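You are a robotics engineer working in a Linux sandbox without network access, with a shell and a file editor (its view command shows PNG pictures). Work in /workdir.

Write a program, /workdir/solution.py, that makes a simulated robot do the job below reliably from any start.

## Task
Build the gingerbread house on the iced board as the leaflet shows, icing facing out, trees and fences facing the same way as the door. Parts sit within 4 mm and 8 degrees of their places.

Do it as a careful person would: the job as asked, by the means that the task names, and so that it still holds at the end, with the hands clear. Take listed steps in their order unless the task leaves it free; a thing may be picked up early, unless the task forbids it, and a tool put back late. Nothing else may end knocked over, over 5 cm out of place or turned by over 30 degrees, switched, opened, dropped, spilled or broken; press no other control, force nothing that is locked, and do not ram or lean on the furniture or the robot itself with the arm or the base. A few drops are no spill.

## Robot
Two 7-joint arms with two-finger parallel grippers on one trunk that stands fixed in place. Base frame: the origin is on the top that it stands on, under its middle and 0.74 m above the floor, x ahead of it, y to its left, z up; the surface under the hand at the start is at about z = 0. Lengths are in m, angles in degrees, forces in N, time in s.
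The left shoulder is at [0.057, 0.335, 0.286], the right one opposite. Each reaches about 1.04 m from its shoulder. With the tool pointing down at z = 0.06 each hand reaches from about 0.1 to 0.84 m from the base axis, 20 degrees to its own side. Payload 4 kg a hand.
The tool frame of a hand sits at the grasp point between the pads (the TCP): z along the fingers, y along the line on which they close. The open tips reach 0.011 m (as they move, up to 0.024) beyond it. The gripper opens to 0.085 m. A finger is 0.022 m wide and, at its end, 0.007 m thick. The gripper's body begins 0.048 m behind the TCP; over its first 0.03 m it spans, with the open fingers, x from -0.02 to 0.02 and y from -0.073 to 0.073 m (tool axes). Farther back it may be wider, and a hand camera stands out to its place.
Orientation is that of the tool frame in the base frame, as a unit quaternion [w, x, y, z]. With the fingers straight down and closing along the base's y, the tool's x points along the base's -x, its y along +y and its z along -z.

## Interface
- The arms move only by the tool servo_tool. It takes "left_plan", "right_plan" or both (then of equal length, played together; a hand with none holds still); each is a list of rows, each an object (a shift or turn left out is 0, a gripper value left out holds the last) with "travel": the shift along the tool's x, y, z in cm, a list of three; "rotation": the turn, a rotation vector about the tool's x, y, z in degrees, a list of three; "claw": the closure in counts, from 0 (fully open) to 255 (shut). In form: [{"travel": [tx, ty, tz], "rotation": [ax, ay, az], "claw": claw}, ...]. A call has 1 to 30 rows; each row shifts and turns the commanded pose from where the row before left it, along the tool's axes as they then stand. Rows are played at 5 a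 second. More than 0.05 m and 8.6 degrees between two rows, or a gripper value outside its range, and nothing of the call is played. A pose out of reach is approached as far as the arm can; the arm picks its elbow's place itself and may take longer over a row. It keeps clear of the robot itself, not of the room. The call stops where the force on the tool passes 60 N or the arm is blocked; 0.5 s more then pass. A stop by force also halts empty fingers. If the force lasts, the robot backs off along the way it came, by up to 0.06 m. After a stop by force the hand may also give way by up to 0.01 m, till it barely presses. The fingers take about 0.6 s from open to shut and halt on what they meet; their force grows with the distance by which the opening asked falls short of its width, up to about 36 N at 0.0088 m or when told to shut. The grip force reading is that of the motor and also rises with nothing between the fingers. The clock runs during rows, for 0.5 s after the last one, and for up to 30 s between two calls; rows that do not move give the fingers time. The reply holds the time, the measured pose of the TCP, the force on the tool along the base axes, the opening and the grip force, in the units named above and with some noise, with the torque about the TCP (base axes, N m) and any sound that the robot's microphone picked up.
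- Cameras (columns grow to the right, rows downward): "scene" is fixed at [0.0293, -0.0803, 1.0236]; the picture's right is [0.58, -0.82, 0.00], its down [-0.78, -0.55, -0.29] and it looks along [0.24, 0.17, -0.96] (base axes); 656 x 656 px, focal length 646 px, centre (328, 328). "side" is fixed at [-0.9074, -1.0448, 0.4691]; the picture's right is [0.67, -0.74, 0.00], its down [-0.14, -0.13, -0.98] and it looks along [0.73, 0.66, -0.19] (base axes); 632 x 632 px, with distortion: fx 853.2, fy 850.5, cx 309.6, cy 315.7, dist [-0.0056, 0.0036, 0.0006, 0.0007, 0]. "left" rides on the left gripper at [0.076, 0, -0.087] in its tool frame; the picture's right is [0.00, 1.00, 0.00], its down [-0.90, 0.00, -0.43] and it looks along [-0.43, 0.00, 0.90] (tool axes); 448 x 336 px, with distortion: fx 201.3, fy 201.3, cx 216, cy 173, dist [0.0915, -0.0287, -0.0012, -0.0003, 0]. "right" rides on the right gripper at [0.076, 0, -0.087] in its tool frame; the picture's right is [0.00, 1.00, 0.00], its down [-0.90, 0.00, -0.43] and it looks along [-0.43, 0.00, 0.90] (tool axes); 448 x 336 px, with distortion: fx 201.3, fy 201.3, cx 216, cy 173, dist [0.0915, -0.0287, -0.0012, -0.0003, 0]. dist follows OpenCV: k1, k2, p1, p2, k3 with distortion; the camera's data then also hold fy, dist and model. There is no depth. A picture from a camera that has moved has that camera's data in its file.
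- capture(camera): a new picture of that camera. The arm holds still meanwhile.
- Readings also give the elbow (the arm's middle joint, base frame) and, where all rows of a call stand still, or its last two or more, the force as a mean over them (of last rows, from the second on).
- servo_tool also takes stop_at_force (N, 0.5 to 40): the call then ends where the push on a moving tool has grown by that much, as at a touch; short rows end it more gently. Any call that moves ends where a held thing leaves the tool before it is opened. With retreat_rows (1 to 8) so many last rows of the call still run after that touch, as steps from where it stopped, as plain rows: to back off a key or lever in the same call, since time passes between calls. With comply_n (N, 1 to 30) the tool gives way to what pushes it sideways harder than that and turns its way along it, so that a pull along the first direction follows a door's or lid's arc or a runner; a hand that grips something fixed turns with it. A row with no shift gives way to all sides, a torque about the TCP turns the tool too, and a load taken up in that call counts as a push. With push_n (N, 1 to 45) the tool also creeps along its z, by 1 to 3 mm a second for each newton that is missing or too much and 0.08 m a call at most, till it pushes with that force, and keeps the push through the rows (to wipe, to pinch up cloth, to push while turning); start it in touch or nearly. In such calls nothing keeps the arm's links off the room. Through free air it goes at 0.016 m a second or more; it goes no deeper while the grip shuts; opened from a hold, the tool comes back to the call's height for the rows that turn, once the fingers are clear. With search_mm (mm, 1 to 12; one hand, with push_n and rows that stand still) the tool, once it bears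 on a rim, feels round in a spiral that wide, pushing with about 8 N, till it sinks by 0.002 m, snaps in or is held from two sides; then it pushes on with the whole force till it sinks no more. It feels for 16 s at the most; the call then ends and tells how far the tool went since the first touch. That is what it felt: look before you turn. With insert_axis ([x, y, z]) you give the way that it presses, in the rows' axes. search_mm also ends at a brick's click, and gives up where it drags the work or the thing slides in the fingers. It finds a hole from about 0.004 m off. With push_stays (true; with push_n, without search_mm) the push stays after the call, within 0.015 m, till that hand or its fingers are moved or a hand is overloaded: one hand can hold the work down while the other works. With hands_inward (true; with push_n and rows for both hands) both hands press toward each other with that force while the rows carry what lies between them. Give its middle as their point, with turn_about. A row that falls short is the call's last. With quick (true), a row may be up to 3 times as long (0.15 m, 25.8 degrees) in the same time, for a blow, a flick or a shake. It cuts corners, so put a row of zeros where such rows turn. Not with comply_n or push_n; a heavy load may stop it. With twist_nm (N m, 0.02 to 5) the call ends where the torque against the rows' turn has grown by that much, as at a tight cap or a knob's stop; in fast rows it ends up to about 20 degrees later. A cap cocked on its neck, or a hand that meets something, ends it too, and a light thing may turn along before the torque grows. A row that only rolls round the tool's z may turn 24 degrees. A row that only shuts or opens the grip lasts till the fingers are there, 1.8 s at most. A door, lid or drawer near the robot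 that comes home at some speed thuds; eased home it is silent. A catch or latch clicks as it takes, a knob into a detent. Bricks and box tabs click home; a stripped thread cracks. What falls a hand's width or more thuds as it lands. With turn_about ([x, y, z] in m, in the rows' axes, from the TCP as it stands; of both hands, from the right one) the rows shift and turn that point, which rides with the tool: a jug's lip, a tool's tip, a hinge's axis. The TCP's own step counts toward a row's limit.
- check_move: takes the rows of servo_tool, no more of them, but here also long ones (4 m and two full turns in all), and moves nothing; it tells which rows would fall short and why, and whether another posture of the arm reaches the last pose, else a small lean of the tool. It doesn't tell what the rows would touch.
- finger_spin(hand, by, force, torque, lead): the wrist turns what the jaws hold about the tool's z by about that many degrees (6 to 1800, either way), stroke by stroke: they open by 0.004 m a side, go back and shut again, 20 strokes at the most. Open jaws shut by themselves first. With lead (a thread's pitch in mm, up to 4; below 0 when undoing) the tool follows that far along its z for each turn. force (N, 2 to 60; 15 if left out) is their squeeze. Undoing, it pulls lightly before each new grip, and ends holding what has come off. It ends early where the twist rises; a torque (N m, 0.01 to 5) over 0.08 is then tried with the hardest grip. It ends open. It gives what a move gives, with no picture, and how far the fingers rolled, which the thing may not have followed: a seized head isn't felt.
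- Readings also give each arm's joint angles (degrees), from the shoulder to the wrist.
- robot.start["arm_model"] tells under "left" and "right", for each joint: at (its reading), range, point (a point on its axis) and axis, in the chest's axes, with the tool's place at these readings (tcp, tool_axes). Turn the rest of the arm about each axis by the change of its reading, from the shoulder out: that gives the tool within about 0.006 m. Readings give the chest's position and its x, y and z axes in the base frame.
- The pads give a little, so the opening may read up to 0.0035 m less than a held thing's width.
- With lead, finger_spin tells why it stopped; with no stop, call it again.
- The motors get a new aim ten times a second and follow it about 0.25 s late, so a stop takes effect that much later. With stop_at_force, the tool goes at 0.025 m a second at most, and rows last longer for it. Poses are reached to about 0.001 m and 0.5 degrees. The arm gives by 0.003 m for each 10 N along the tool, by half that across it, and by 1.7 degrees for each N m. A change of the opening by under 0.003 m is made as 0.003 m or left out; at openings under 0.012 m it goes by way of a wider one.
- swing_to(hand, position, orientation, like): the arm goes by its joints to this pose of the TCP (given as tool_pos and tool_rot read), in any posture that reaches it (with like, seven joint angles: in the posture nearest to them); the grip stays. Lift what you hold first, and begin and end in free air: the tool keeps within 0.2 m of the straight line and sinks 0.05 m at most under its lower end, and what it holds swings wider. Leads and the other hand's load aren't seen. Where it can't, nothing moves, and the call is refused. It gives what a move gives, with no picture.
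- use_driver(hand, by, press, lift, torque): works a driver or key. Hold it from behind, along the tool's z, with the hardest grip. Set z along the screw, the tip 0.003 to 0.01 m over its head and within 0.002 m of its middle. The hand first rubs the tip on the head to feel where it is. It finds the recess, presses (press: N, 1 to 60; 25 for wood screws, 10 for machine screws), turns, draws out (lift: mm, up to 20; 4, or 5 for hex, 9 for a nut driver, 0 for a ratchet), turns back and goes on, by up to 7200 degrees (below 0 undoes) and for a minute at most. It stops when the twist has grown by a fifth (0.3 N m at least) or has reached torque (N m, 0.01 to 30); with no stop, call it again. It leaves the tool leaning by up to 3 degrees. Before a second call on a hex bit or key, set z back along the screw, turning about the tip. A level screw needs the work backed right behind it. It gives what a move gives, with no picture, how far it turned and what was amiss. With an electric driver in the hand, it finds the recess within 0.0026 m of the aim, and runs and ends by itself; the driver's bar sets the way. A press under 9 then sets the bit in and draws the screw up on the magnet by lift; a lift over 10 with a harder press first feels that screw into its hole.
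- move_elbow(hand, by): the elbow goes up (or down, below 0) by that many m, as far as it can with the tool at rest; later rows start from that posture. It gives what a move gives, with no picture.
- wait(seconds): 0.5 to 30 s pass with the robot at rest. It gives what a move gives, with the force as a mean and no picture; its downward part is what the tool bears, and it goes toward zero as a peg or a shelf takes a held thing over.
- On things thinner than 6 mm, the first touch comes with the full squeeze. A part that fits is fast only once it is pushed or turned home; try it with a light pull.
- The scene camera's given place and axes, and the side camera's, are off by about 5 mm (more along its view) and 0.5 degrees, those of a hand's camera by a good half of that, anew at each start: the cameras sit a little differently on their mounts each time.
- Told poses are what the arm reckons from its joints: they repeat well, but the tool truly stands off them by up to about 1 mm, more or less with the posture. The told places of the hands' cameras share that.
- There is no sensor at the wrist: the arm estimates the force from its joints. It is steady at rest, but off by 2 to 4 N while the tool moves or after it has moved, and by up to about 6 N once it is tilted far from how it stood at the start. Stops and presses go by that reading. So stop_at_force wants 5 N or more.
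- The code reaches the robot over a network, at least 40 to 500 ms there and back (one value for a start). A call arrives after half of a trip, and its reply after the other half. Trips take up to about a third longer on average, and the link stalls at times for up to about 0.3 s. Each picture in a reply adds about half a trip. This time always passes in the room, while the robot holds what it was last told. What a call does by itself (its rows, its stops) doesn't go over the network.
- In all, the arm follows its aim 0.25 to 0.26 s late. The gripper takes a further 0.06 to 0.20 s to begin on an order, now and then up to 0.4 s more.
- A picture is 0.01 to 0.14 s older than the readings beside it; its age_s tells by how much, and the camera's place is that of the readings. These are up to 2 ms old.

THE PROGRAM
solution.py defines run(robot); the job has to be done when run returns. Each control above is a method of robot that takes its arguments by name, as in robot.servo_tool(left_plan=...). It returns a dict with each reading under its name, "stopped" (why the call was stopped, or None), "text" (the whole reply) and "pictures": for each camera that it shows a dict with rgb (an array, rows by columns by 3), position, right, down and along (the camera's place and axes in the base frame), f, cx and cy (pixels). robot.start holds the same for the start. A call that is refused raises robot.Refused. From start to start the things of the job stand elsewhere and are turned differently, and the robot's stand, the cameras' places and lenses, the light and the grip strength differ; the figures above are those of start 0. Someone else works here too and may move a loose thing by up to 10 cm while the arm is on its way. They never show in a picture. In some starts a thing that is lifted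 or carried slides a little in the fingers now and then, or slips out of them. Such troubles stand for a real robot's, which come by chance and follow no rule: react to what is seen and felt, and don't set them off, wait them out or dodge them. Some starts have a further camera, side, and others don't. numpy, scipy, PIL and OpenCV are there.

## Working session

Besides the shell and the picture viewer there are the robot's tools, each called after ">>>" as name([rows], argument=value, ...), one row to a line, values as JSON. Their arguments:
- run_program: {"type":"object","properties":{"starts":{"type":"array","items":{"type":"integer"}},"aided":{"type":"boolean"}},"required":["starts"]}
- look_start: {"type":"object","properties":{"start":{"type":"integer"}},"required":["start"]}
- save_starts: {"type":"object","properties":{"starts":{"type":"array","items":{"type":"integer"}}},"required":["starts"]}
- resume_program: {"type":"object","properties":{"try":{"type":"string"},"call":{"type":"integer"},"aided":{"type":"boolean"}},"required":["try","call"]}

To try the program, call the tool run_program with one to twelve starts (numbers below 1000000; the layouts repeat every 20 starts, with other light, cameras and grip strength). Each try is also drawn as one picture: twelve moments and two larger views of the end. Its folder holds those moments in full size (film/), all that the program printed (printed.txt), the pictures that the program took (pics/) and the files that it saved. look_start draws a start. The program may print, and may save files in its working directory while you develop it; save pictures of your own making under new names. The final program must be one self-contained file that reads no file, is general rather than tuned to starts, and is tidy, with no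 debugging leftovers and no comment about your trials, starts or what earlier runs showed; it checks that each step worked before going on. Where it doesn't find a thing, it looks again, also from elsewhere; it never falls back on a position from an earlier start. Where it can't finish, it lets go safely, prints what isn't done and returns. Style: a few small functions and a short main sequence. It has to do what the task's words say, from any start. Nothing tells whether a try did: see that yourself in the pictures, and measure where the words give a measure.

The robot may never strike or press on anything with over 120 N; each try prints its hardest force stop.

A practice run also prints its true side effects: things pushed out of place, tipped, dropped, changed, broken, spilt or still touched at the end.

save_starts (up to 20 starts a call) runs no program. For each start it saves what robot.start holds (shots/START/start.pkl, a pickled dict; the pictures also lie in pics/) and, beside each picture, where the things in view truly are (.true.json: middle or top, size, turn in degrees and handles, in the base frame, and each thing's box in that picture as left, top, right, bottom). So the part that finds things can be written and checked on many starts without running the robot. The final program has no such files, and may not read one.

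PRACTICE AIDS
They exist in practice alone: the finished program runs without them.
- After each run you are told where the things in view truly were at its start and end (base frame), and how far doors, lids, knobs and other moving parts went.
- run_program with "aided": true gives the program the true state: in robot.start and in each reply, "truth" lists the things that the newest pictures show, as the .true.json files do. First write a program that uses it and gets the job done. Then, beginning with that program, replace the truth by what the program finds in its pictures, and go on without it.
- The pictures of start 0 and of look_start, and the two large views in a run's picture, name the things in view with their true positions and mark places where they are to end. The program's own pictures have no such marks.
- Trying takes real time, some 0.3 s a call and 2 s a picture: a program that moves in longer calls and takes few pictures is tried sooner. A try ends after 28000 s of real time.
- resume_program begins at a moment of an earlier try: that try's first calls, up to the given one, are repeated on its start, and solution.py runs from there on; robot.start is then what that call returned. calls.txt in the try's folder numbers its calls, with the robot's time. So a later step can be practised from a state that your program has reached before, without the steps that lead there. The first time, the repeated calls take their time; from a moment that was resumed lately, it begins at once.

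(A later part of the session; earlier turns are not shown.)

```bash
cd /workdir/dev; cat p2_see.py
```

```text
# ---------------------------------------------------------------- pictures

SPHERE = unit(np.indices((3, 3, 3)).reshape(3, -1).T - 1)


def ramp(value, zero, one):
    return np.clip((value - zero) / (one - zero), 0, 1)


class Camera:
    """What has been learnt about one camera: the error of its told pose and its white."""

    def __init__(self, doubt):
        self.mount, self.doubt, self.white = np.eye(4), doubt, np.ones(3)


class Shot:
    """A picture, with the grippers (bodies) and arm links (balls) as they stood."""

    def __init__(self, data, camera, hands, balls):
        u, _, v = np.linalg.svd(np.column_stack([data["right"], data["down"], data["along"]]))
        self.told, self.camera, self.hands, self.balls = frame(u @ v, data["position"]), camera, hands, balls
        self.rgb = data["rgb"].astype(np.float32)
        self.focal = np.array([data["f"], data.get("fy", data["f"])])
        self.centre = np.array([data["cx"], data["cy"]])
        self.dist = data.get("dist", np.zeros(5))
        self.nudge, self.maps = np.eye(4), {}

    @property
    def pose(self):
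        return self.told @ self.camera.mount @ self.nudge

    def pixels(self, points, T=np.eye(4)):
        q = carry(inv(self.pose) @ T, points)
        x, y = np.moveaxis((q[..., :2] / q[..., 2:].clip(1e-3)).clip(-1.7, 1.7), -1, 0)
        k1, k2, p1, p2, k3 = self.dist
        r = x * x + y * y
        s = r.clip(max=2.5)
        g = 1 + s * (k1 + s * (k2 + s * k3))
        bent = np.stack([x * g + 2 * p1 * x * y + p2 * (r + 2 * x * x), y * g + p1 * (r + 2 * y * y) + 2 * p2 * x * y], -1)
        return bent * self.focal + self.centre

    def covered(self, bodies, margin=3):
        """Mask of the pixels that these bodies or the robot may cover."""
        mask = np.zeros(self.rgb.shape[:2], np.uint8)
        for body in list(bodies) + self.hands:
            for prism in body.shape.prisms:
                if carry(inv(self.pose) @ body.pose, prism.corners)[..., 2].max() > 0:
                    near, far = np.round(self.pixels(prism.corners, body.pose)).astype(np.int32)
                    sides = np.stack([near, np.roll(near, 1, 0), np.roll(far, 1, 0), far], 1)
                    for face in (near, far, *sides):
                        cv2.fillPoly(mask, [face], 1)
        depth = carry(inv(self.pose), self.balls[:, :3])[:, 2]
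        for ball in self.balls[depth > self.balls[:, 3]]:
            cv2.fillConvexPoly(mask, cv2.convexHull(self.pixels(ball[:3] + ball[3] * SPHERE).astype(np.int32)), 1)
        mask[:2], mask[-2:], mask[:, :2], mask[:, -2:] = 1, 1, 1, 1
        return cv2.dilate(mask, np.ones((2 * margin + 1,) * 2, np.uint8))

    def hiding(self, shape, T, bodies):
        """Mask of where a shape's outline may be hidden, or lost against its own colour."""
        eye = self.pose[:3, 3]
        reach = norm(carry(T, shape.skin) - eye, axis=1).max()
        return self.covered([b for b in bodies if b.shape.colour == shape.colour or norm(b.middle - eye) < reach])

    def likeness(self, colour):
        """How much each pixel looks like a colour, 0 to 1."""
        if not self.maps:
            rgb = cv2.GaussianBlur(self.rgb, (0, 0), 0.6) / self.camera.white.astype(np.float32)
            r, g, b = np.log(rgb + 5).transpose(2, 0, 1)
            u, v = r - g, b - g
            self.maps = {
                "brown": ramp(u, 0.27, 0.42) * ramp(u + v, 0.48, 0.34) * ramp(u + v, -0.3, -0.12),
                "red": ramp(u, 0.32, 0.5) * ramp(u + 1.5 * v, 0.08, 0.26),
                "green": ramp(u, -0.08, -0.28) * ramp(v, -0.1, -0.3),
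                "yellow": ramp(u + v, -0.35, -0.6) * ramp(u, -0.05, 0.08),
                "white": rgb.min(2) / np.percentile(rgb.min(2), 98),
                "wood": ramp(u, 0.04, 0.09) * ramp(u, 0.36, 0.28) * ramp(v, -0.03, -0.08) * ramp(v, -0.5, -0.4),
            }
        return self.maps[colour]

    def bare(self):
        """How much each pixel looks like the bare table."""
        r, g, b = np.log(cv2.GaussianBlur(self.rgb, (0, 0), 1.2) + 5).transpose(2, 0, 1)
        wood = (self.likeness("wood") > 0.9) & (self.likeness("white") < 0.6) & (self.covered([]) == 0)
        if wood.sum() < 500:
            return self.likeness("wood").astype(np.float32)
        off = np.hypot(r - g - np.median((r - g)[wood]), b - g - np.median((b - g)[wood]))
        return (ramp(off, 0.075, 0.05) * (g < np.median(g[wood]) + 0.45)).astype(np.float32)

    def filled(self, colour):
        """The likeness with the thin lines of icing closed."""
        image = self.likeness(colour).astype(np.float32)
        if colour in ("brown", "green", "red"):
            return cv2.morphologyEx(image, cv2.MORPH_CLOSE, np.ones((5, 5), np.uint8))
        return image.clip(max=1)


def sample(image, pixels, order=1):
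    return map_coordinates(image, np.moveaxis(pixels[..., ::-1], -1, 0), order=order, mode="nearest")


def find_edges(shot, colour, pixels, normals, reach):
    """Where each normal leaves the colour, in pixels from its start, and whether it clearly does."""
    steps = np.arange(-reach - 2.5, reach + 2.6, 0.5)
    line = pixels[:, None] + steps[:, None] * normals[:, None]
    if colour == "any":
        profile = np.stack([np.log(sample(shot.rgb[..., c], line) + 5) for c in range(3)], -1)
    else:
        profile = sample(shot.likeness(colour), line)
    three = (profile[:, :-2] + profile[:, 1:-1] + profile[:, 2:]) / 3
    fall, sharp, steps = three[:, :-6] - three[:, 6:], profile[:, 3:-5] - profile[:, 5:-3], steps[4:-4]
    if colour == "any":
        fall, sharp = np.sqrt(norm(fall, axis=2)), np.sqrt(norm(sharp, axis=2))
    best = np.argmax((fall + 0.5 * sharp) * (1 - 0.3 * abs(steps) / reach), axis=1)
    clear = fall[np.arange(len(best)), best] > (0.15 if colour == "white" else 0.4)
    offset = steps[best]
    for _ in range(2):
        line = pixels[:, None] + (offset[:, None] + np.linspace(-2, 2, 9))[..., None] * normals[:, None]
        rgb = np.stack([sample(shot.rgb[..., c], line) for c in range(3)], -1)
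        contrast = rgb[:, 0] - rgb[:, -1]
        share = ((rgb - rgb[:, -1:]) * contrast[:, None]).sum(2) / ((contrast ** 2).sum(1)[:, None] + 1)
        offset = offset + (share[:, 1:-1].sum(1) / 2 - 1.75).clip(-0.8, 0.8)
    return offset, clear


def visible_rim(shot, shape, T, mask, floor):
    """Of the outline that nothing hides: pixels, normals, colours, and how far a twist moves each along its normal."""
    points, out, along, colours = shape.rim(carry(inv(T), shot.pose[:3, 3]))
    pixels = shot.pixels(points, T)
    tangent = unit(shot.pixels(points + 1e-4 * along, T) - pixels)
    normals = tangent[:, ::-1] * [1, -1]
    normals *= np.sign(((shot.pixels(points + 1e-4 * out, T) - pixels) * normals).sum(1))[:, None]
    slope = np.stack([((shot.pixels(points + 1e-5 * e, T) - pixels) * normals).sum(1) for e in np.eye(3)], 1) / 1e-5
    free = (sample(mask, pixels, 0) == 0) & (carry(T, points)[:, 2] > floor)
    return pixels[free], normals[free], colours[free], np.c_[slope, np.cross(points, slope)][free]


def measure(shot, shape, T, mask, reach, floor=-1.0):
    """Normal equations for a small motion of the shape onto its edges, and counts of edges met and due."""
    pixels, normals, colours, jacobian = visible_rim(shot, shape, T, mask, floor)
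    offset, clear = np.zeros(len(pixels)), np.zeros(len(pixels), bool)
    for colour in set(colours):
        own = colours == colour
        offset[own], clear[own] = find_edges(shot, colour, pixels[own], normals[own], reach)
    weight = clear / (1 + (offset / (0.3 * reach)) ** 2) / (0.5 * reach) ** 2
    weighted = jacobian.T * weight
    return weighted @ jacobian, weighted @ offset, (clear & (abs(offset) < 1.2)).sum(), len(pixels)


def loosened(hessian, gradient, shot, T, slack):
    """The same equations, allowing for the camera's pose being a little off in this shot."""
    to_shape = adjoint(inv(T) @ shot.pose)
    damp = inv(np.eye(6) + hessian @ to_shape @ np.diag(slack ** 2) @ to_shape.T)
    return damp @ hessian, damp @ gradient


SLACK = spread(0.3, 0.06)


def prior_for(shape, sigma):
    to_centre = adjoint(shift(*-shape.middle))
    return to_centre.T @ np.diag(sigma ** -2.0) @ to_centre


@dataclass
class Match:
    """A fitted pose, with the numbers of outline points that meet an edge and that are in view."""
    pose: np.ndarray = None
    met: int = 0
    due: int = 0

    @property
    def share(self):
        return self.met / max(self.due, 12)

    @property
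    def evidence(self):
        return self.met - 0.5 * (self.due - self.met)


def fit(shots, shape, guess, sigma, bodies=(), reaches=(6, 4, 3, 2, 1.5, 1.5), floor=-1.0, slack=SLACK):
    """The pose near a guess (sigma: in the shape's axes) that lays the outline on the pictures' edges."""
    masks = [shot.hiding(shape, guess, bodies) for shot in shots]
    T, prior = guess, prior_for(shape, sigma)
    for reach in reaches:
        hessian, gradient, met, due = prior.copy(), prior @ twist_of(inv(T) @ guess), 0, 0
        for shot, mask in zip(shots, masks):
            h, g, m, d = measure(shot, shape, T, mask, reach, floor)
            h, g = loosened(h, g, shot, T, slack)
            hessian, gradient, met, due = hessian + h, gradient + g, met + m, due + d
        T = T @ motion(np.linalg.solve(hessian, gradient))
    return Match(T, met, due)


def best_fit(shots, shape, guesses, sigma, bodies=(), **options):
    """The best match from several first guesses."""
    fits = [fit(shots, shape, T, sigma, bodies, **options) for T in guesses]
    return max(fits, key=lambda found: found.evidence, default=Match())


def doubt_after(shots, shape, T, sigma, bodies, floor):
    """The six standard deviations that a shape's pose would have after a fit to pictures from these places."""
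    slopes = np.concatenate([visible_rim(shot, shape, T, shot.hiding(shape, T, bodies), floor)[3] for shot in shots])
    return np.sqrt(np.diag(inv(prior_for(shape, sigma) + slopes.T @ slopes)))


def face_colours(shot, piece, bodies):
    """Of the face that a flat piece shows: whether it is the -y one, whether it is iced, and whether it has a red door."""
    eye = carry(inv(piece.pose), shot.pose[:3, 3])
    points = piece.shape.filling(2 * MM, 2.4 * MM) * [1, 0, 1] + [0, np.sign(eye[1]) * 3.5 * MM, 0]
    pixels = shot.pixels(points, piece.pose)
    nearer = [b for b in bodies if carry(inv(piece.pose), b.middle)[1] * np.sign(eye[1]) > 0.01]
    free = (sample(shot.covered(nearer, 1), pixels, 0) == 0) & (points[:, 2] > piece.shape.floor)
    door = free & (abs(points[:, 0]) < 8 * MM) & (abs(points[:, 2] - 31 * MM) < 9 * MM)
    icing = (sample(shot.likeness(piece.shape.colour), pixels[free]) < 0.6).sum() / max(free.sum(), 1)
    red = (sample(shot.likeness("red"), pixels[door]) > 0.5).sum() / max(door.sum(), 1)
    return eye[1] < 0, icing, red, free.mean()


def calibrate(shots, board):
    """Adjust the cameras' mounts and the board's pose to all these pictures of the board."""
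    cameras = list(dict.fromkeys(shot.camera for shot in shots))
    masks, guess = [shot.covered([]) for shot in shots], board
    prior = np.concatenate([spread([20, 20, 0.7], [0.1, 0.1, 5])] + [c.doubt for c in cameras]) ** -2.0
    for reach in (9, 7, 5, 3, 2, 1.5, 1.5):
        drift = np.concatenate([twist_of(inv(board) @ guess)] + [-twist_of(c.mount) for c in cameras])
        hessian, gradient = np.diag(prior), prior * drift
        for shot, mask in zip(shots, masks):
            h, g = loosened(*measure(shot, BOARD, board, mask, reach)[:2], shot, board, SLACK)
            link, k = np.eye(6, len(prior)), 6 + 6 * cameras.index(shot.camera)
            link[:, k:k + 6] = -adjoint(inv(board) @ shot.pose)
            hessian, gradient = hessian + link.T @ h @ link, gradient + link.T @ g
        steps = np.linalg.solve(hessian, gradient).reshape(-1, 6)
        board = board @ motion(steps[0])
        for camera, step in zip(cameras, steps[1:]):
            camera.mount = camera.mount @ motion(step)
    return board


def balance_white(shots, board):
    """Take each camera's white from the board."""
    for camera in {shot.camera for shot in shots}:
        colours = []
        for shot in (shot for shot in shots if shot.camera is camera):
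            pixels = shot.pixels(BOARD.probes()[0], board)
            pixels = pixels[sample(shot.covered([]), pixels, 0) == 0]
            colours.append(np.column_stack([sample(shot.rgb[..., c], pixels) for c in range(3)]))
            shot.maps = {}
        colours = np.concatenate(colours)
        if len(colours) > 20:
            camera.white = np.median(colours, axis=0) / np.median(colours[:, 1])


CELL = 3 * MM
TABLE = np.stack(np.meshgrid(np.arange(-0.2, 0.85, CELL), np.arange(-0.8, 0.8, CELL), indexing="ij"), -1)


class Overlay:
    """Several pictures laid over each other on level planes above the table."""

    def __init__(self, shots, bodies=()):
        self.shots, self.layers, self.planes = shots, {}, {}
        self.clear = [1.0 - shot.covered(bodies, 1).astype(np.float32) for shot in shots]

    def plane(self, z):
        if z not in self.planes:
            points = np.insert(TABLE[::4, ::4], 2, z, axis=-1)
            cells = np.indices(TABLE.shape[:2], np.float32)[::-1] / 4
            self.planes[z] = [cv2.remap(s.pixels(points).astype(np.float32), *cells, cv2.INTER_LINEAR,
                                        borderMode=cv2.BORDER_REPLICATE) for s in self.shots]
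        return self.planes[z]

    def votes(self, images, z):
        """Per cell at this height: the sum of the images over the views that see it, and their number."""
        total, count = 0, 0
        for image, clear, pixels in zip(images, self.clear, self.plane(z)):
            seen = cv2.remap(clear, pixels, None, cv2.INTER_NEAREST)
            total, count = total + seen * cv2.remap(image, pixels, None, cv2.INTER_LINEAR), count + seen
        return total, count

    def layer(self, colour, z):
        key = colour, round(z / 0.006) * 0.006
        if key not in self.layers:
            total, count = self.votes([shot.filled(colour) for shot in self.shots], key[1])
            self.layers[key] = (total / count.clip(min(1.5, len(self.shots)))) ** 2
        return self.layers[key]

    def clutter(self):
        """Points up to a hand's height at which most of the views do not see the bare table."""
        images, points, standing = [shot.bare() for shot in self.shots], [], True
        for z in np.arange(0.006, 0.11, 0.012):
            total, count = self.votes(images, z)
            standing = standing & (total < 0.4 * count)
            solid = cv2.morphologyEx(standing.astype(np.uint8), cv2.MORPH_OPEN, np.ones((4, 4), np.uint8))[::2, ::2] > 0
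            points.append(np.insert(TABLE[::2, ::2][solid], 2, z, 1))
        return np.concatenate(points)

    def search(self, shape, rest, count, floor=0.0, angles=np.arange(0, 360, 5), where=True):
        """The likeliest poses of a shape that lies as in rest, at any place and heading."""
        inside, outside, colours = shape.probes()
        centre = carry(rest, shape.middle) * [1, 1, 0]
        inside, outside = carry(rest, inside) - centre, carry(rest, outside) - centre
        keep = inside[:, 2] > floor
        inside, outside, colours = inside[keep], outside[keep], colours[keep]
        core = np.argmin(norm(inside[:, :2], axis=1) + (colours != colours[0]))
        near = np.ones((2 * int(norm(inside[core, :2]) / CELL) + 1,) * 2, np.uint8)
        likely = (cv2.dilate(self.layer(colours[core], inside[core, 2]), near) > 0.3) & where
        likely[:50], likely[-40:], likely[:, :50], likely[:, -50:] = 0, 0, 0, 0
        if likely.sum() > 12000:
            likely[::2], likely[:, ::2] = 0, 0
        cells = np.flatnonzero(likely)
        turns, score = np.array([turn("z", a)[:2, :3] for a in angles]), np.zeros((len(angles), len(cells)), np.float32)
        for points, weight in ((inside, 1.0), (outside, -1.0)):
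            for point, colour in zip(points, colours):
                offsets = np.round(turns @ point / CELL).astype(int) @ [TABLE.shape[1], 1]
                score += weight / len(points) * self.layer(colour, max(point[2], 0)).take(cells + offsets[:, None], mode="clip")
        places, found = TABLE.reshape(-1, 2)[cells], []
        while len(found) < count and score.size and score.max() > 0.05:
            a, c = np.unravel_index(score.argmax(), score.shape)
            found.append(shift(*places[c]) @ turn("z", angles[a]) @ shift(*-centre) @ rest)
            period = 360 if shape in (BOARD, LOLLIPOP) else 180
            alike = abs((angles - angles[a] + period / 2) % period - period / 2) < 25
            score[np.ix_(alike, norm(places - places[c], axis=1) < 0.02)] = 0
        return found
```

```bash
cd /workdir/dev; cat p3_arm.py
```

```text
# ---------------------------------------------------------------- arms

class Trouble(Exception):
    """A step did not go as it should."""


LENS = frame(np.column_stack([[0, 1, 0], unit([-0.902, 0, -0.431]), unit([-0.431, 0, 0.902])]), (0.076, 0, -0.087))
HAND_BALLS = np.array([(0.084, 0, -0.103, 0.03), (0.06, 0, -0.12, 0.025), (-0.04, 0, -0.11, 0.028), (0, 0, -0.12, 0.046),
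                       (0.055, 0.025, -0.165, 0.032), (0.055, -0.025, -0.165, 0.032)])
OPEN = 0.085


def between(A, B, count):
    """Poses along the straight line from A to B."""
    spin = twist_of(inv(A) @ B)[3:]
    return np.array([frame(A[:3, :3] @ Rotation.from_rotvec(spin * t).as_matrix(), A[:3, 3] + t * (B - A)[:3, 3])
                     for t in np.arange(1, count + 1) / count])


def viewpoint(target, distance, heading, tilt, roll):
    """The tool pose whose camera looks at a point toward a heading, tilted from straight down."""
    sight = turn("z", heading) @ turn("y", -tilt) @ DOWN @ turn("z", 90 + roll) @ shift(z=-distance)
    return shift(*target) @ sight @ turn("x", -13) @ inv(LENS)


class Kinematics:
    def __init__(self, model, chest):
        self.at, self.limits = np.array(model["at"]), np.array(model["range"])
        self.points, self.axes = np.array(model["point"]) + chest, unit(model["axis"])
        self.tool = frame(np.array(model["tool_axes"]).T, model["tcp"] + chest)

    def chain(self, q):
        """The joints' places and axes and the tool's pose, for rows of joint angles."""
        R, t, points, axes = np.tile(np.eye(3), (len(q), 1, 1)), np.zeros((len(q), 3)), [], []
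        for point, axis, angle in zip(self.points, self.axes, np.radians(q - self.at).T[..., None, None]):
            points.append(R @ point + t)
            axes.append(R @ axis)
            K = np.cross(axis, np.eye(3)).T
            R = R @ (np.eye(3) + np.sin(angle) * K + (1 - np.cos(angle)) * (K @ K))
            t = points[-1] - R @ point
        tool = np.tile(np.eye(4), (len(q), 1, 1))
        tool[:, :3, :3], tool[:, :3, 3] = R, t
        return np.stack(points, 1), np.stack(axes, 1), tool @ self.tool

    def solve(self, goals, q, rounds=25):
        """Joint angles near q that reach the goals, and which of them do."""
        q = np.array(q, float)
        for _ in range(rounds):
            points, axes, tool = self.chain(q)
            error = np.c_[(goals - tool)[:, :3, 3], 0.15 * np.cross(tool[:, :3, :3], goals[:, :3, :3], axis=1).sum(2)]
            J = np.concatenate([np.cross(axes, tool[:, None, :3, 3] - points), 0.3 * axes], 2)
            step = np.degrees(J @ np.linalg.solve(J.transpose(0, 2, 1) @ J + 1e-4 * np.eye(6), error[..., None]))[..., 0]
            q += step / (abs(step).max(1, keepdims=True) / 20).clip(1)
            q[:, 1::2] = q[:, 1::2].clip(*self.limits[1::2].T)
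        return q, (norm(error, axis=1) < 0.5 * MM) & ((tool * goals)[:, :3, :3].sum((1, 2)) > 2)

    def slack(self, q):
        return np.minimum(q - self.limits[:, 0], self.limits[:, 1] - q)

    def strain(self, q):
        """How awkward postures are: near the joints' ends, twisted, or with a low elbow."""
        slack = self.slack(q)
        cost = (((35 - slack).clip(0) / 25) ** 2).sum(1) + 0.3 * ((q[:, [2, 4]] / 90) ** 2).sum(1)
        cost += ((0.55 - self.chain(q)[0][:, 3, 2]).clip(0) / 0.1) ** 2 + ((15 - q[:, 5]).clip(0) / 20) ** 2
        return np.where((slack > [8, 8, 8, 3, 8, 4, 10]).all(1), cost, np.inf)

    def postures(self, goals):
        """For each goal the least awkward joint angles and their strain (infinite if out of reach)."""
        swivels = np.array([0, 25, -25, 55, -55, 90, -90])
        goals = np.repeat(goals, len(swivels), 0)
        swivel = np.resize(swivels, len(goals))
        wrist = goals[:, :3, 3] - 0.31 * goals[:, :3, 2] - self.points[1]
        q = np.tile([0.0, 25, 0, 100, 0, 60, 0], (len(goals), 1))
        q[:, 0] = np.degrees(np.arctan2(wrist[:, 1], wrist[:, 0])) * self.axes[0, 2] + 0.75 * swivel
        q[:, 2] = swivel
        _, axes, tool = self.chain(q)
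        q[:, 6] = np.degrees(np.arctan2((np.cross(tool[:, :3, 0], goals[:, :3, 0]) * axes[:, 6]).sum(1),
                                        (tool[:, :3, 0] * goals[:, :3, 0]).sum(1)))
        q, reached = self.solve(goals, q)
        q = (q + 180) % 360 - 180
        strain = np.where(reached, self.strain(q), np.inf).reshape(-1, len(swivels))
        best = strain.argmin(1)
        return q[best + len(swivels) * np.arange(len(best))], strain.min(1)

    def balls(self, q):
        """Balls (x, y, z, radius) that enclose the upper arm, forearm and wrist."""
        points = self.chain(q)[0]
        parts = [np.insert(points[:, a] + t * (points[:, b] - points[:, a]), 3, radius, 1)
                 for a, b, radius, n in ((1, 3, 0.06, 9), (3, 5, 0.052, 8), (5, 6, 0.048, 6))
                 for t in np.linspace(0, 1, n)]
        return np.stack(parts, 1)


def hand_balls(tools, gap):
    """Balls that enclose the whole hand, for each tool pose."""
    fingers = [(0, s * (gap / 2 + y), z, r) for s in (-1, 1) for y, z, r in ((0.004, 0.005, 0.02), (0.015, -0.045, 0.035))]
    balls = np.r_[HAND_BALLS, fingers]
    return np.array([np.c_[carry(T, balls[:, :3]), balls[:, 3]] for T in tools])


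def load_balls(tools, load):
    """Small balls on a load (a body in the tool frame, or None), for each tool pose."""
    points = [carry(T @ load.pose, load.shape.skin[::5]) for T in tools] if load else [np.zeros((0, 3))]
    return np.insert(np.concatenate(points), 3, 0.002, 1)


def ball_gap(first, second):
    first, second = first.reshape(-1, 1, 4), second.reshape(1, -1, 4)
    return (norm(first[..., :3] - second[..., :3], axis=2) - first[..., 3] - second[..., 3]).min()


class Room:
    """Where everything is known to stand. Travelling hands keep out of unseen, as loose things may be anywhere in it."""

    def __init__(self):
        self.post, self.loose, self.built = Body(POST, np.eye(4)), [], []
        self.fixed, self.board, self.unseen, self.clutter = [self.post], None, None, None

    @property
    def icing(self):
        """The height under which a piece on the board can't be told from its slot."""
        return self.board.pose[2, 3] + 2 * MM

    def pieces(self, but=None):
        return [piece for piece in self.loose + self.built if piece is not but]

    def bodies(self, but=None):
        return [body for body in self.fixed + [self.board] if body] + self.pieces(but)

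    @contextmanager
    def without(self, piece):
        loose, self.loose = self.loose, [p for p in self.loose if p is not piece]
        yield
        self.loose = loose

    def move_board(self, pose):
        for piece in self.built:
            piece.pose = pose @ inv(self.board.pose) @ piece.pose
        self.board.pose = pose

    def off_clutter(self, balls):
        """Each ball's distance from the things that are seen but not known."""
        return self.clutter.query(balls[:, :3], distance_upper_bound=0.12)[0] - balls[:, 3] - 0.005

    def clearance(self, balls, travelling=False):
        """The least distance between these balls and anything in the room."""
        if travelling or self.clutter is None:
            return distance_from(self.bodies() + [self.unseen] * bool(self.unseen), balls)
        return min(distance_from(self.bodies(), balls), self.off_clutter(balls).min())


def distance_from(bodies, balls, table=True):
    """The least distance, up to 0.05 m, between balls and these bodies or the table."""
    least = min(0.05, (balls[:, 2] - balls[:, 3]).min() if table else 1)
    for body in bodies:
        local = carry(inv(body.pose), balls[:, :3])
        near = norm(np.maximum(body.shape.low - local, local - body.shape.high).clip(0), axis=1) - balls[:, 3] < least
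        if near.any():
            least = min(least, (body.shape.distance(local[near]) - balls[near, 3]).min())
    return least


class Arm:
    def __init__(self, robot, side, room):
        self.robot, self.side, self.room = robot, side, room
        self.kin = Kinematics(robot.start["arm_model"][side], np.array(robot.start["chest position"]))
        self.stand = np.array([(*self.kin.points[0, :2], z, 0.055) for z in np.arange(0, 0.3, 0.05)])
        self.camera, self.other, self.load, self.source = Camera(spread(3, 0.4)), None, None, None
        self.note(robot.start)
        self.aim, self.claw = self.tool, 0

    def note(self, reply):
        w, x, y, z = reply[self.side + "_tool_rot"]
        self.tool = frame(Rotation.from_quat([x, y, z, w]).as_matrix(), reply[self.side + "_tool_pos"])
        self.q, self.gap = np.array(reply[self.side + "_joint angles"]), reply[self.side + "_finger_gap"]
        self.grip = reply[self.side + "_finger_force"]
        self.reply = reply  # DEV
        heard(self)  # DEV
        return reply["stopped"]

    @contextmanager
    def supposing(self, gap):
        actual, self.gap = self.gap, gap
        yield
        self.gap = actual

    def hand(self):
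        return Body(gripper(round(self.gap / MM)), self.tool)

    def bulk(self):
        """Balls that enclose this arm, its stand and its hand as they are now."""
        return np.r_[self.stand, self.kin.balls(self.q[None])[0], hand_balls([self.tool], self.gap)[0]]

    def outline(self, tools, q, gap):
        """Balls on the arm and the gripper at these poses, with a margin that grows away from the finger tips."""
        skin = gripper(round(gap / MM)).skin
        margins = 0.05 * (reach_of_tips(gap) - skin[:, 2])
        balls = np.concatenate([self.kin.balls(q), hand_balls(tools, gap)[:, :len(HAND_BALLS)]], 1).reshape(-1, 4)
        return np.concatenate([balls + [0, 0, 0, 0.004]] + [np.c_[carry(T, skin), margins] for T in tools])

    def off_itself(self, tools, q):
        """The least distance of the hand from its own stand and upper arm at these poses."""
        pairs = zip(hand_balls(tools, self.gap), self.kin.balls(q))
        return min(ball_gap(hand, np.r_[self.stand, links[:7]]) for hand, links in pairs) - 0.005

    def off_other(self, tools, q, more=np.zeros((0, 4))):
        """The least distance from the other arm at these poses."""
        return ball_gap(np.concatenate([self.kin.balls(q), hand_balls(tools, self.gap)], 1), np.r_[self.other.bulk(), more])

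    def clearance(self, tools, q, travelling=False, load=None):
        """The least distance of the arm and its load from the room at these poses."""
        least = min(self.room.clearance(self.outline(tools, q, self.gap), travelling), self.off_itself(tools, q))
        return min(least, self.room.clearance(load_balls(tools, load))) if load else least

    def glide(self, *goals, step=0.04, **options):
        """Move straight through these poses; tells why the move was stopped, if it was."""
        rows, last = [], self.aim
        for goal in goals:
            distance, angle = apart(last, goal)
            for pose in between(last, goal, int(max(distance / step, angle / 8)) + 1):
                d, last = twist_of(inv(last) @ pose), pose
                rows.append({"travel": (d[:3] * 100).tolist(), "rotation": np.degrees(d[3:]).tolist()})
        for i in range(0, len(rows), 30):
            stopped = self.note(self.robot.servo_tool(**{self.side + "_plan": rows[i:i + 30]}, **options))
            if stopped:
                self.aim = self.tool
                return stopped
        self.aim = goals[-1]
        return None

    def move(self, *goals, **options):
        stopped = self.glide(*goals, **options)
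        if stopped:
            raise Trouble(f"the {self.side} arm was stopped: {stopped}")

    def settle(self, goal):
        """Bring the load's foot closely to where this tool pose has it, making up for what the arm falls short."""
        self.move(shift(*(self.aim - self.tool)[:3, 3] / 2) @ goal)
        for _ in range(3):
            short = ((goal - self.tool) @ self.load.pose)[:3, 3]
            if norm(short) > 0.3 * MM:
                self.move(shift(*0.8 * short) @ self.aim)

    def fingers(self, gap):
        claw = round(255 * (1 - gap / OPEN))
        if claw != self.claw:
            self.claw = claw
            self.note(self.robot.servo_tool(**{self.side + "_plan": [{"claw": claw}]}))

    def pinch(self, width, firm):
        """Close on a brittle thing, anew and a little further each time, till the grip is about this firm (N)."""
        self.fingers(width)
        for under, enough in ((0.67 * MM, firm), (1.0 * MM, firm / 2), (1.33 * MM, 0)):
            if self.holding() and self.gap > width - under + 1.25 * MM:
                break
            self.fingers(width + 5 * MM)
            self.fingers(width - under)
            say("    pinch", under, self.gap, self.grip)  # DEV
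            if self.grip > enough:
                break

    def holding(self):
        return self.grip > 0.8

    def swing(self, goal, q):
        x, y, z, w = Rotation.from_matrix(goal[:3, :3]).as_quat()
        stopped = self.note(self.robot.swing_to(hand=self.side, position=goal[:3, 3].tolist(),
                                                orientation=[w, x, y, z], like=q.tolist()))
        self.aim = self.tool if stopped else goal
        if abs(self.q - q).max() > 12: print("LIKE", self.side, self.q, q.round())  # DEV
        if stopped:
            raise Trouble(f"the {self.side} arm was stopped: {stopped}")

    def look(self):
        data = self.robot.capture(camera=self.side)["pictures"][self.side]
        shot = Shot(data, self.camera, [self.hand(), self.other.hand()], np.r_[self.bulk()[:15], self.other.bulk()[:-4]])
        keep(shot, self.side)  # DEV
        return shot

    def imagine(self, tool, hand, balls):
        """What a picture from a tool pose would cover, with a gripper and these balls on it standing as given."""
        balls = np.c_[carry(hand.pose, balls[:, :3]), balls[:, 3]]
        shot = Shot(self.robot.start["pictures"][self.side], self.camera, [hand], balls)
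        shot.told = tool @ LENS
        return shot

    def follow(self, q, poses):
        """The joint angles at these poses when they are reached one by one from q, or None."""
        way = [q]
        for pose in poses:
            q, reached = self.kin.solve(pose[None], way[-1][None], 10)
            if not reached[0] or self.kin.slack(q).min() < 2:
                return None
            way.append(q[0])
        return np.array(way[1:])

    def lifted(self, pose, q, height, load):
        """A clear pose at this height over a pose, if need be drawn toward the middle, and its joint angles; or None."""
        inward = unit([0.3 - pose[0, 3], 0.4 * self.stand[0, 1] - pose[1, 3], 0])
        for aside in (0, 0.04, 0.08):
            line = between(pose, shift(*(max(0, height - pose[2, 3]) * UP + aside * inward)) @ pose, 4)
            way = self.follow(q, line)
            if way is not None and self.clearance(line[-1:], way[-1:], True, load) > 0.01:
                balls = np.r_[self.outline(line, way, self.gap), load_balls(line, load)]
                if distance_from(self.room.bodies(), balls) > (0.002 if aside else -0.004):
                    return line[-1], way[-1]
        return None

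    def route(self, start, q_start, goal, q_goal, load=None, alone=False):
        """The lowest clear way by the joints between two poses, lifted as needed: its poses and joint angles, or None."""
        for height in (0, 0.17, 0.2, 0.23, 0.27, 0.32):
            first = self.lifted(start, q_start, height, load)
            last = first and self.lifted(goal, q_goal, height, load)
            if last:
                way = np.linspace(first[1], last[1], 3 + int(abs(last[1] - first[1]).max() / 7))
                tools = self.kin.chain(way)[2]
                tools[[0, -1]] = first[0], last[0]
                wanted = np.clip(self.clearance(tools[[0, -1]], way[[0, -1]], True, load) - 0.005, 0.008, 0.02)
                if (alone or self.off_other(tools, way) > 0.015) and self.clearance(tools, way, True, load) > wanted:
                    return tools, way
        return None

    def travel(self, goal, q):
        """Take the hand and its load to a pose; tells whether there was a way."""
        route = self.route(self.aim, self.q, goal, q, self.load)
        if route is None:
            return False
        tools, way = route
        if apart(self.aim, tools[0])[0] > 0.003:
            self.move(tools[0], step=0.025)
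        legs = 1 + int(norm(np.diff(tools[:, :3, 3], axis=0), axis=1).sum() / 0.45)
        try:
            for i in np.linspace(0, len(way) - 1, legs + 1)[1:].astype(int):
                self.swing(tools[i], way[i])
        except self.robot.Refused as refusal:
            print("REFUSED", refusal, self.q, way[i].round())  # DEV
            return False
        if apart(tools[-1], goal)[0] > 0.001:
            self.move(goal, step=0.025)
        return apart(self.tool, goal)[0] < 0.005

    def go_to_any(self, goals, costs=0.0, keep_off=np.zeros((0, 4)), margin=0.015):
        """Go to the handiest of these poses that is clear; tells whether there was one."""
        goals = np.array(goals)
        postures, strain = self.kin.postures(goals)
        total = strain + costs + abs(postures - self.q).max(1) / 150
        for i in np.argsort(total)[:np.isfinite(total).sum()][:150]:
            pose, q = goals[[i]], postures[[i]]
            if self.off_other(pose, q, keep_off) > 0.02 and self.clearance(pose, q) > margin and self.travel(pose[0], q[0]):
                return True
        return False

    def view(self, target, distance, heading, tilt, asides=(0, 25, -25, 60, -60, 120, -120, 180), steep=(1, 0.4)):
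        """A picture of a point, from as near to this direction as the room allows, or None."""
        options = np.array([(far, aside, s, roll) for far in (0, 0.05) for aside in asides for s in steep for roll in (0, 90, 180, 270)])
        goals = [viewpoint(target, distance + far, heading + aside, tilt * s, roll) for far, aside, s, roll in options]
        costs = 20 * options[:, 0] + (abs(options[:, 1]) / 60 + 1 - options[:, 2]) * tilt / 20
        return self.look() if self.go_to_any(goals, costs) else None

    def park(self):
        """Go out to the side, clear of the work and of the other arm."""
        side = np.sign(self.kin.points[0, 1])
        goals = [shift(0.2, 0.6 * side, 0.26) @ turn("z", a) @ DOWN for a in range(0, 360, 45)]
        return apart(self.tool, goals[0])[0] < 0.02 or self.go_to_any(goals)
```

```bash
cd /workdir/dev; cat p4_site.py
```

```text
# ---------------------------------------------------------------- finding things

KIT = {GABLE: 2, SLAB: 2, WALL: 2, FENCE: 2, TREE: 2, CHIMNEY: 1, LOLLIPOP: 1}


def play_in_hand(load):
    """How far a load may be from where it is thought to be: it slides and pivots between the pads, but hardly else."""
    across = abs(load.pose[1, :3]) > 0.9
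    if load.shape is LOLLIPOP:
        return spread(np.where(across, 0.6, 1.5), 2)
    return spread(np.where(across, 0.6, 3), np.where(across, 6, 0.1 if load.shape.flat else 0.5))


def fit_resting(shots, part, guess, bodies):
    """Fit a piece that keeps its height and its tilt."""
    axes = abs(guess[:3, :3].T)
    sigma = spread(axes @ [4, 4, 0.4], axes @ [0.2, 0.2, 5])
    return fit(shots, part, guess, sigma, bodies, floor=part.flat * 0.021)


def overlap(first, second):
    points = carry(inv(first.pose) @ second.pose, second.shape.filling(3 * MM))
    return first.shape.distance(points).min() < MM


class Site:
    """The robot's arms and cameras, and the room as far as they have seen it."""

    def __init__(self, robot):
        self.robot, self.room, self.camera = robot, Room(), Camera(spread(8, 0.6))
        self.arms = [Arm(robot, side, self.room) for side in ("left", "right")]
        self.arms[0].other, self.arms[1].other = self.arms[::-1]

    def overview(self, reply=None):
        data = (reply or self.robot.capture(camera="scene"))["pictures"]["scene"]
        shot = Shot(data, self.camera, [], np.concatenate([arm.bulk() for arm in self.arms]) * [1, 1, 1, 1.15])
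        keep(shot, "scene")  # DEV
        return shot

    def find_board(self, shots, sigma):
        guesses = Overlay(shots).search(BOARD, shift(z=0.018), 4)
        return best_fit(shots, BOARD, guesses, sigma)

    def get_bearings(self):
        """Draw the hands back, and find the board and the leaflet behind it well enough to move about."""
        scene = [self.overview(self.robot.start)]
        for arm in self.arms:
            arm.move(frame(arm.tool[:3, :3], (min(arm.tool[0, 3], 0.36), arm.tool[1, 3], 0.29)))
        hands = [arm.look() for arm in self.arms]
        for arm in self.arms:
            arm.park()
        scene.append(self.overview())
        for shots in (scene, hands):
            found = self.find_board(shots, spread(9, [0.5, 0.5, 5]))
            say("board", found)  # DEV
            if found.share > 0.5:
                break
        else:
            raise Trouble("the board is not to be seen")
        board = self.room.board = Body(BOARD, found.pose)
        behind = (TABLE[..., 0] > carry(board.pose, BOARD.skin)[:, 0].max() + 0.04) & (abs(TABLE[..., 1] - board.middle[1]) < 0.35)
        guesses = Overlay(shots, [board]).search(LEAFLET, np.eye(4), 5, 0, np.arange(-16, 17, 2), behind)
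        found = best_fit(shots, LEAFLET, guesses, spread([9, 9, 2], [0.5, 0.5, 5]), [board])
        say("leaflet", found)  # DEV
        if found.share < 0.3:
            raise Trouble("the leaflet is not to be seen")
        self.room.fixed += [Body(LEAFLET, found.pose), Body(WINDOW_WALL, found.pose)]
        self.room.unseen = Body(UNSEEN, found.pose)
        return shots

    def tour(self, offset=0.0):
        """Pictures of the board from close by, and of the table on both sides of it."""
        near, wide = [], []
        for arm, side in zip(self.arms, (1, -1)):
            arm.other.park()
            near += [arm.view(self.room.board.pose[:3, 3], 0.24, -side * heading, tilt) for heading, tilt in ((90, 32), (45, 10), (-15, 32))]
            wide += [arm.view((x + offset, side * (y + offset), 0), 0.33, 0, 12)
                     for x, y in ((0.17, 0.12), (0.38, 0.22), (0.38, 0.45), (0.17, 0.45))]
        self.arms[1].park()
        return [shot for shot in near if shot], [shot for shot in wide if shot]

    def first_survey(self):
        first, room = self.get_bearings(), self.room
        near, wide = self.tour()
        found = self.find_board(near, spread([9, 9, 1], [0.1, 0.1, 5]))
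        say("board", found, len(near), len(wide))  # DEV
        if found.share < 0.2:
            raise Trouble("the board is not to be seen")
        if first[0].camera is self.camera:
            correction = found.pose @ inv(room.board.pose)
            self.camera.mount = inv(first[0].told) @ correction @ first[0].told
            for body in room.fixed[1:] + [room.unseen]:
                body.pose = correction @ body.pose
        shots = first + near + wide
        room.board.pose = calibrate(shots, found.pose)
        balance_white(shots, room.board.pose)
        say("board", show(room.board.pose), [show(c.mount) for c in (self.camera, self.arms[0].camera, self.arms[1].camera)])  # DEV
        self.take_stock(shots[1:])

    def survey(self, offset):
        """Look everywhere again, as things are not where they were."""
        room = self.room
        room.clutter = None
        near, wide = self.tour(offset)
        shots = [self.overview()] + near + wide
        guesses = [room.board.pose] + Overlay(shots).search(BOARD, shift(z=0.018), 3)
        found = best_fit(shots, BOARD, guesses, spread([9, 9, 0.3], [0.05, 0.05, 5]))
        say("board", found)  # DEV
        room.move_board(found.pose)
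        self.take_stock(shots)

    def take_stock(self, shots):
        """Find the pieces that are still loose, and whatever else stands on the table."""
        room = self.room
        overlay, room.loose = Overlay(shots, [room.post] + room.built), []
        for part, count in KIT.items():
            count -= sum(piece.shape is part for piece in room.built)
            guesses = overlay.search(part, part.rest, count + 3, part.flat * 0.02) if count else []
            fits = [fit_resting(shots, part, T, room.pieces()) for T in guesses]
            for found in sorted(fits, key=lambda found: -found.share):
                piece = Body(part, found.pose, found.share)
                if count and found.share > 0.45 and not any(overlap(piece, other) for other in room.pieces()):
                    room.loose.append(piece)
                    count -= 1
                    say("  found", part.name, found, error(self, piece))  # DEV
            if count: say("  MISSING", part.name, [round(f.share, 2) for f in fits])  # DEV
        room.clutter = cKDTree(Overlay(shots, room.fixed[:2] + [room.board] + room.pieces()).clutter())

    def refit(self, piece, shot, trust):
        """Make sure that a loose piece is still in its place, and correct its pose by this picture as far as trusted."""
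        found = fit_resting([shot], piece.shape, piece.pose, self.room.pieces(piece))
        distance, angle = apart(piece.pose @ shift(*piece.shape.middle), found.pose @ shift(*piece.shape.middle))
        say("  refit", piece.shape.name, show(inv(piece.pose) @ found.pose), "%d/%d" % (found.met, found.due), error(self, Body(piece.shape, found.pose)))  # DEV
        if found.share < 0.52 * piece.share or distance > 9 * MM or angle > 12:
            raise Trouble(f"the {piece.shape.name} is not where it was")
        piece.pose = piece.pose @ motion(twist_of(inv(piece.pose) @ found.pose) * trust)

    def close_view(self, target, *direction):
        for arm in sorted(self.arms, key=lambda arm: norm(arm.stand[0, :2] - target[:2])):
            shot = arm.other.park() and arm.view(target, *direction)
            if shot:
                return shot
        raise Trouble("no hand can get a close look")

    def shows_door(self, piece):
        """Look at the faces of a flat piece, and turn its pose so that the icing is toward -y; tells whether it has a door."""
        for way in np.sign(piece.pose[0, 1]) * np.array([1, -1]):
            heading = np.degrees(np.arctan2(way * piece.pose[1, 1], way * piece.pose[0, 1]))
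            shot = self.close_view(piece.middle, 0.24, heading, 42, (15, -15, 40, -40), (1, 0.7))
            self.refit(piece, shot, [0.5, 0, 0, 0, 0, 0])
            front, icing, red, seen = face_colours(shot, piece, self.room.pieces(piece))
            say("  face", front, "icing %.2f red %.2f seen %.2f" % (icing, red, seen))  # DEV
            if icing > 0.1:
                piece.pose = piece.pose @ turn("z", 0 if front else 180)
                return red > 0.5
        raise Trouble(f"the icing of the {piece.shape.name} is not to be seen")

    def watch(self, worker, poised, seated):
        """Bring the other hand to where it best sees the worker's load: its place when poised, its height when seated."""
        watcher, part, room = worker.other, worker.load.shape, self.room
        tools, target = np.array([poised, seated]) @ inv(worker.load.pose), carry(poised, part.middle * [1, 1, 0.5])
        hands, play = [Body(worker.hand().shape, tool) for tool in tools], play_in_hand(worker.load)
        own = [worker.imagine(hand.pose, hand, HAND_BALLS[:0]) for hand in hands]

        def doubt(tool):
            views = [[shot, watcher.imagine(tool, hand, HAND_BALLS)] for shot, hand in zip(own, hands)]
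            first, last = [doubt_after(shots, part, T, play, room.pieces(), room.icing) for shots, T in zip(views, (poised, seated))]
            return (norm(first * [1, 1, 1, 0.03, 0.03, 0]) + norm(last * [0, 0, 1, 0, 0.015, 0])) / MM

        goals, costs = [], []
        for heading in range(0, 360, 15):
            for distance, tilt in ((0.21, 62), (0.22, 50), (0.26, 62), (0.26, 45), (0.32, 58)):
                rolls = [viewpoint(target, distance, heading, tilt, roll) for roll in (0, 90, 180, 270)]
                goals, costs = goals + rolls, costs + [5 * doubt(rolls[0])] * len(rolls)
        q = worker.kin.solve(tools, [worker.q] * len(tools))[0]
        watcher.fingers(OPEN)
        watcher.go_to_any(goals, np.array(costs), np.concatenate([worker.kin.balls(q), hand_balls(tools, worker.gap)], 1).reshape(-1, 4))
        say("  watch doubt %.2f best %.2f" % (doubt(watcher.tool), min(costs) / 5), (watcher.tool @ LENS)[:3, 3] - target)  # DEV

    def look_at_board(self, worker, bodies):
        """Pictures by both hands, trued up against the board, whose place is taken as the worker sees it."""
        room, shots = self.room, [worker.look(), worker.other.look()]
        level, free = spread([4, 4, 0.2], [0.03, 0.03, 2]), spread(2, 0.25)
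        board = fit(shots, BOARD, room.board.pose, level, bodies, slack=spread(1, 0.2)).pose
        board = fit(shots[:1], BOARD, board, level / 2, bodies, (4, 2, 1.5)).pose
        views = [fit([shot], BOARD, board, free, bodies, slack=np.zeros(6)) for shot in shots]
        say("  board", show(inv(room.board.pose) @ board), [("%d/%d" % (v.met, v.due), show(inv(board) @ v.pose)) for v in views])  # DEV
        if sum(view.met - 0.4 * view.due for view in views) < 0:
            raise Trouble("the board is not where it was")
        room.move_board(board)
        for shot, view in zip(shots, views):
            shot.nudge = inv(shot.pose) @ board @ inv(view.pose) @ shot.pose
        return shots

    def regard(self, worker, piece, sigma):
        """The pose of a piece on or over the board, measured against the board."""
        room, part, guess = self.room, piece.shape, piece.pose
        shots = self.look_at_board(worker, room.pieces() + [piece])
        found = fit(shots, part, guess, sigma, room.pieces(), floor=room.icing)
        if found.met < 0.7 * found.due - 3:
            slid = [guess @ shift(*part.middle) @ shift(x, 0, z) @ turn("y", a) @ shift(*-part.middle)
                    for x in (0, -0.007, 0.007) for z in (0, -0.007, 0.006, 0.012) for a in (0, -14, 14)]
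            other = best_fit(shots, part, slid, sigma, room.pieces(), floor=room.icing)
            say("  slid?", "%d/%d" % (found.met, found.due), "%d/%d" % (other.met, other.due), show(inv(guess) @ other.pose))  # DEV
            if other.share > 0.65 and other.evidence > found.evidence + 12:
                found = other
        note_fit(shots, part, guess, found.pose, room)  # DEV
        say("  regard", part.name, show(inv(guess) @ found.pose), "%d/%d" % (found.met, found.due), error(self, Body(part, found.pose)))  # DEV
        if found.met < 0.4 * found.due - 6:
            raise Trouble(f"the {part.name} is not to be seen where it should be")
        return found.pose
```

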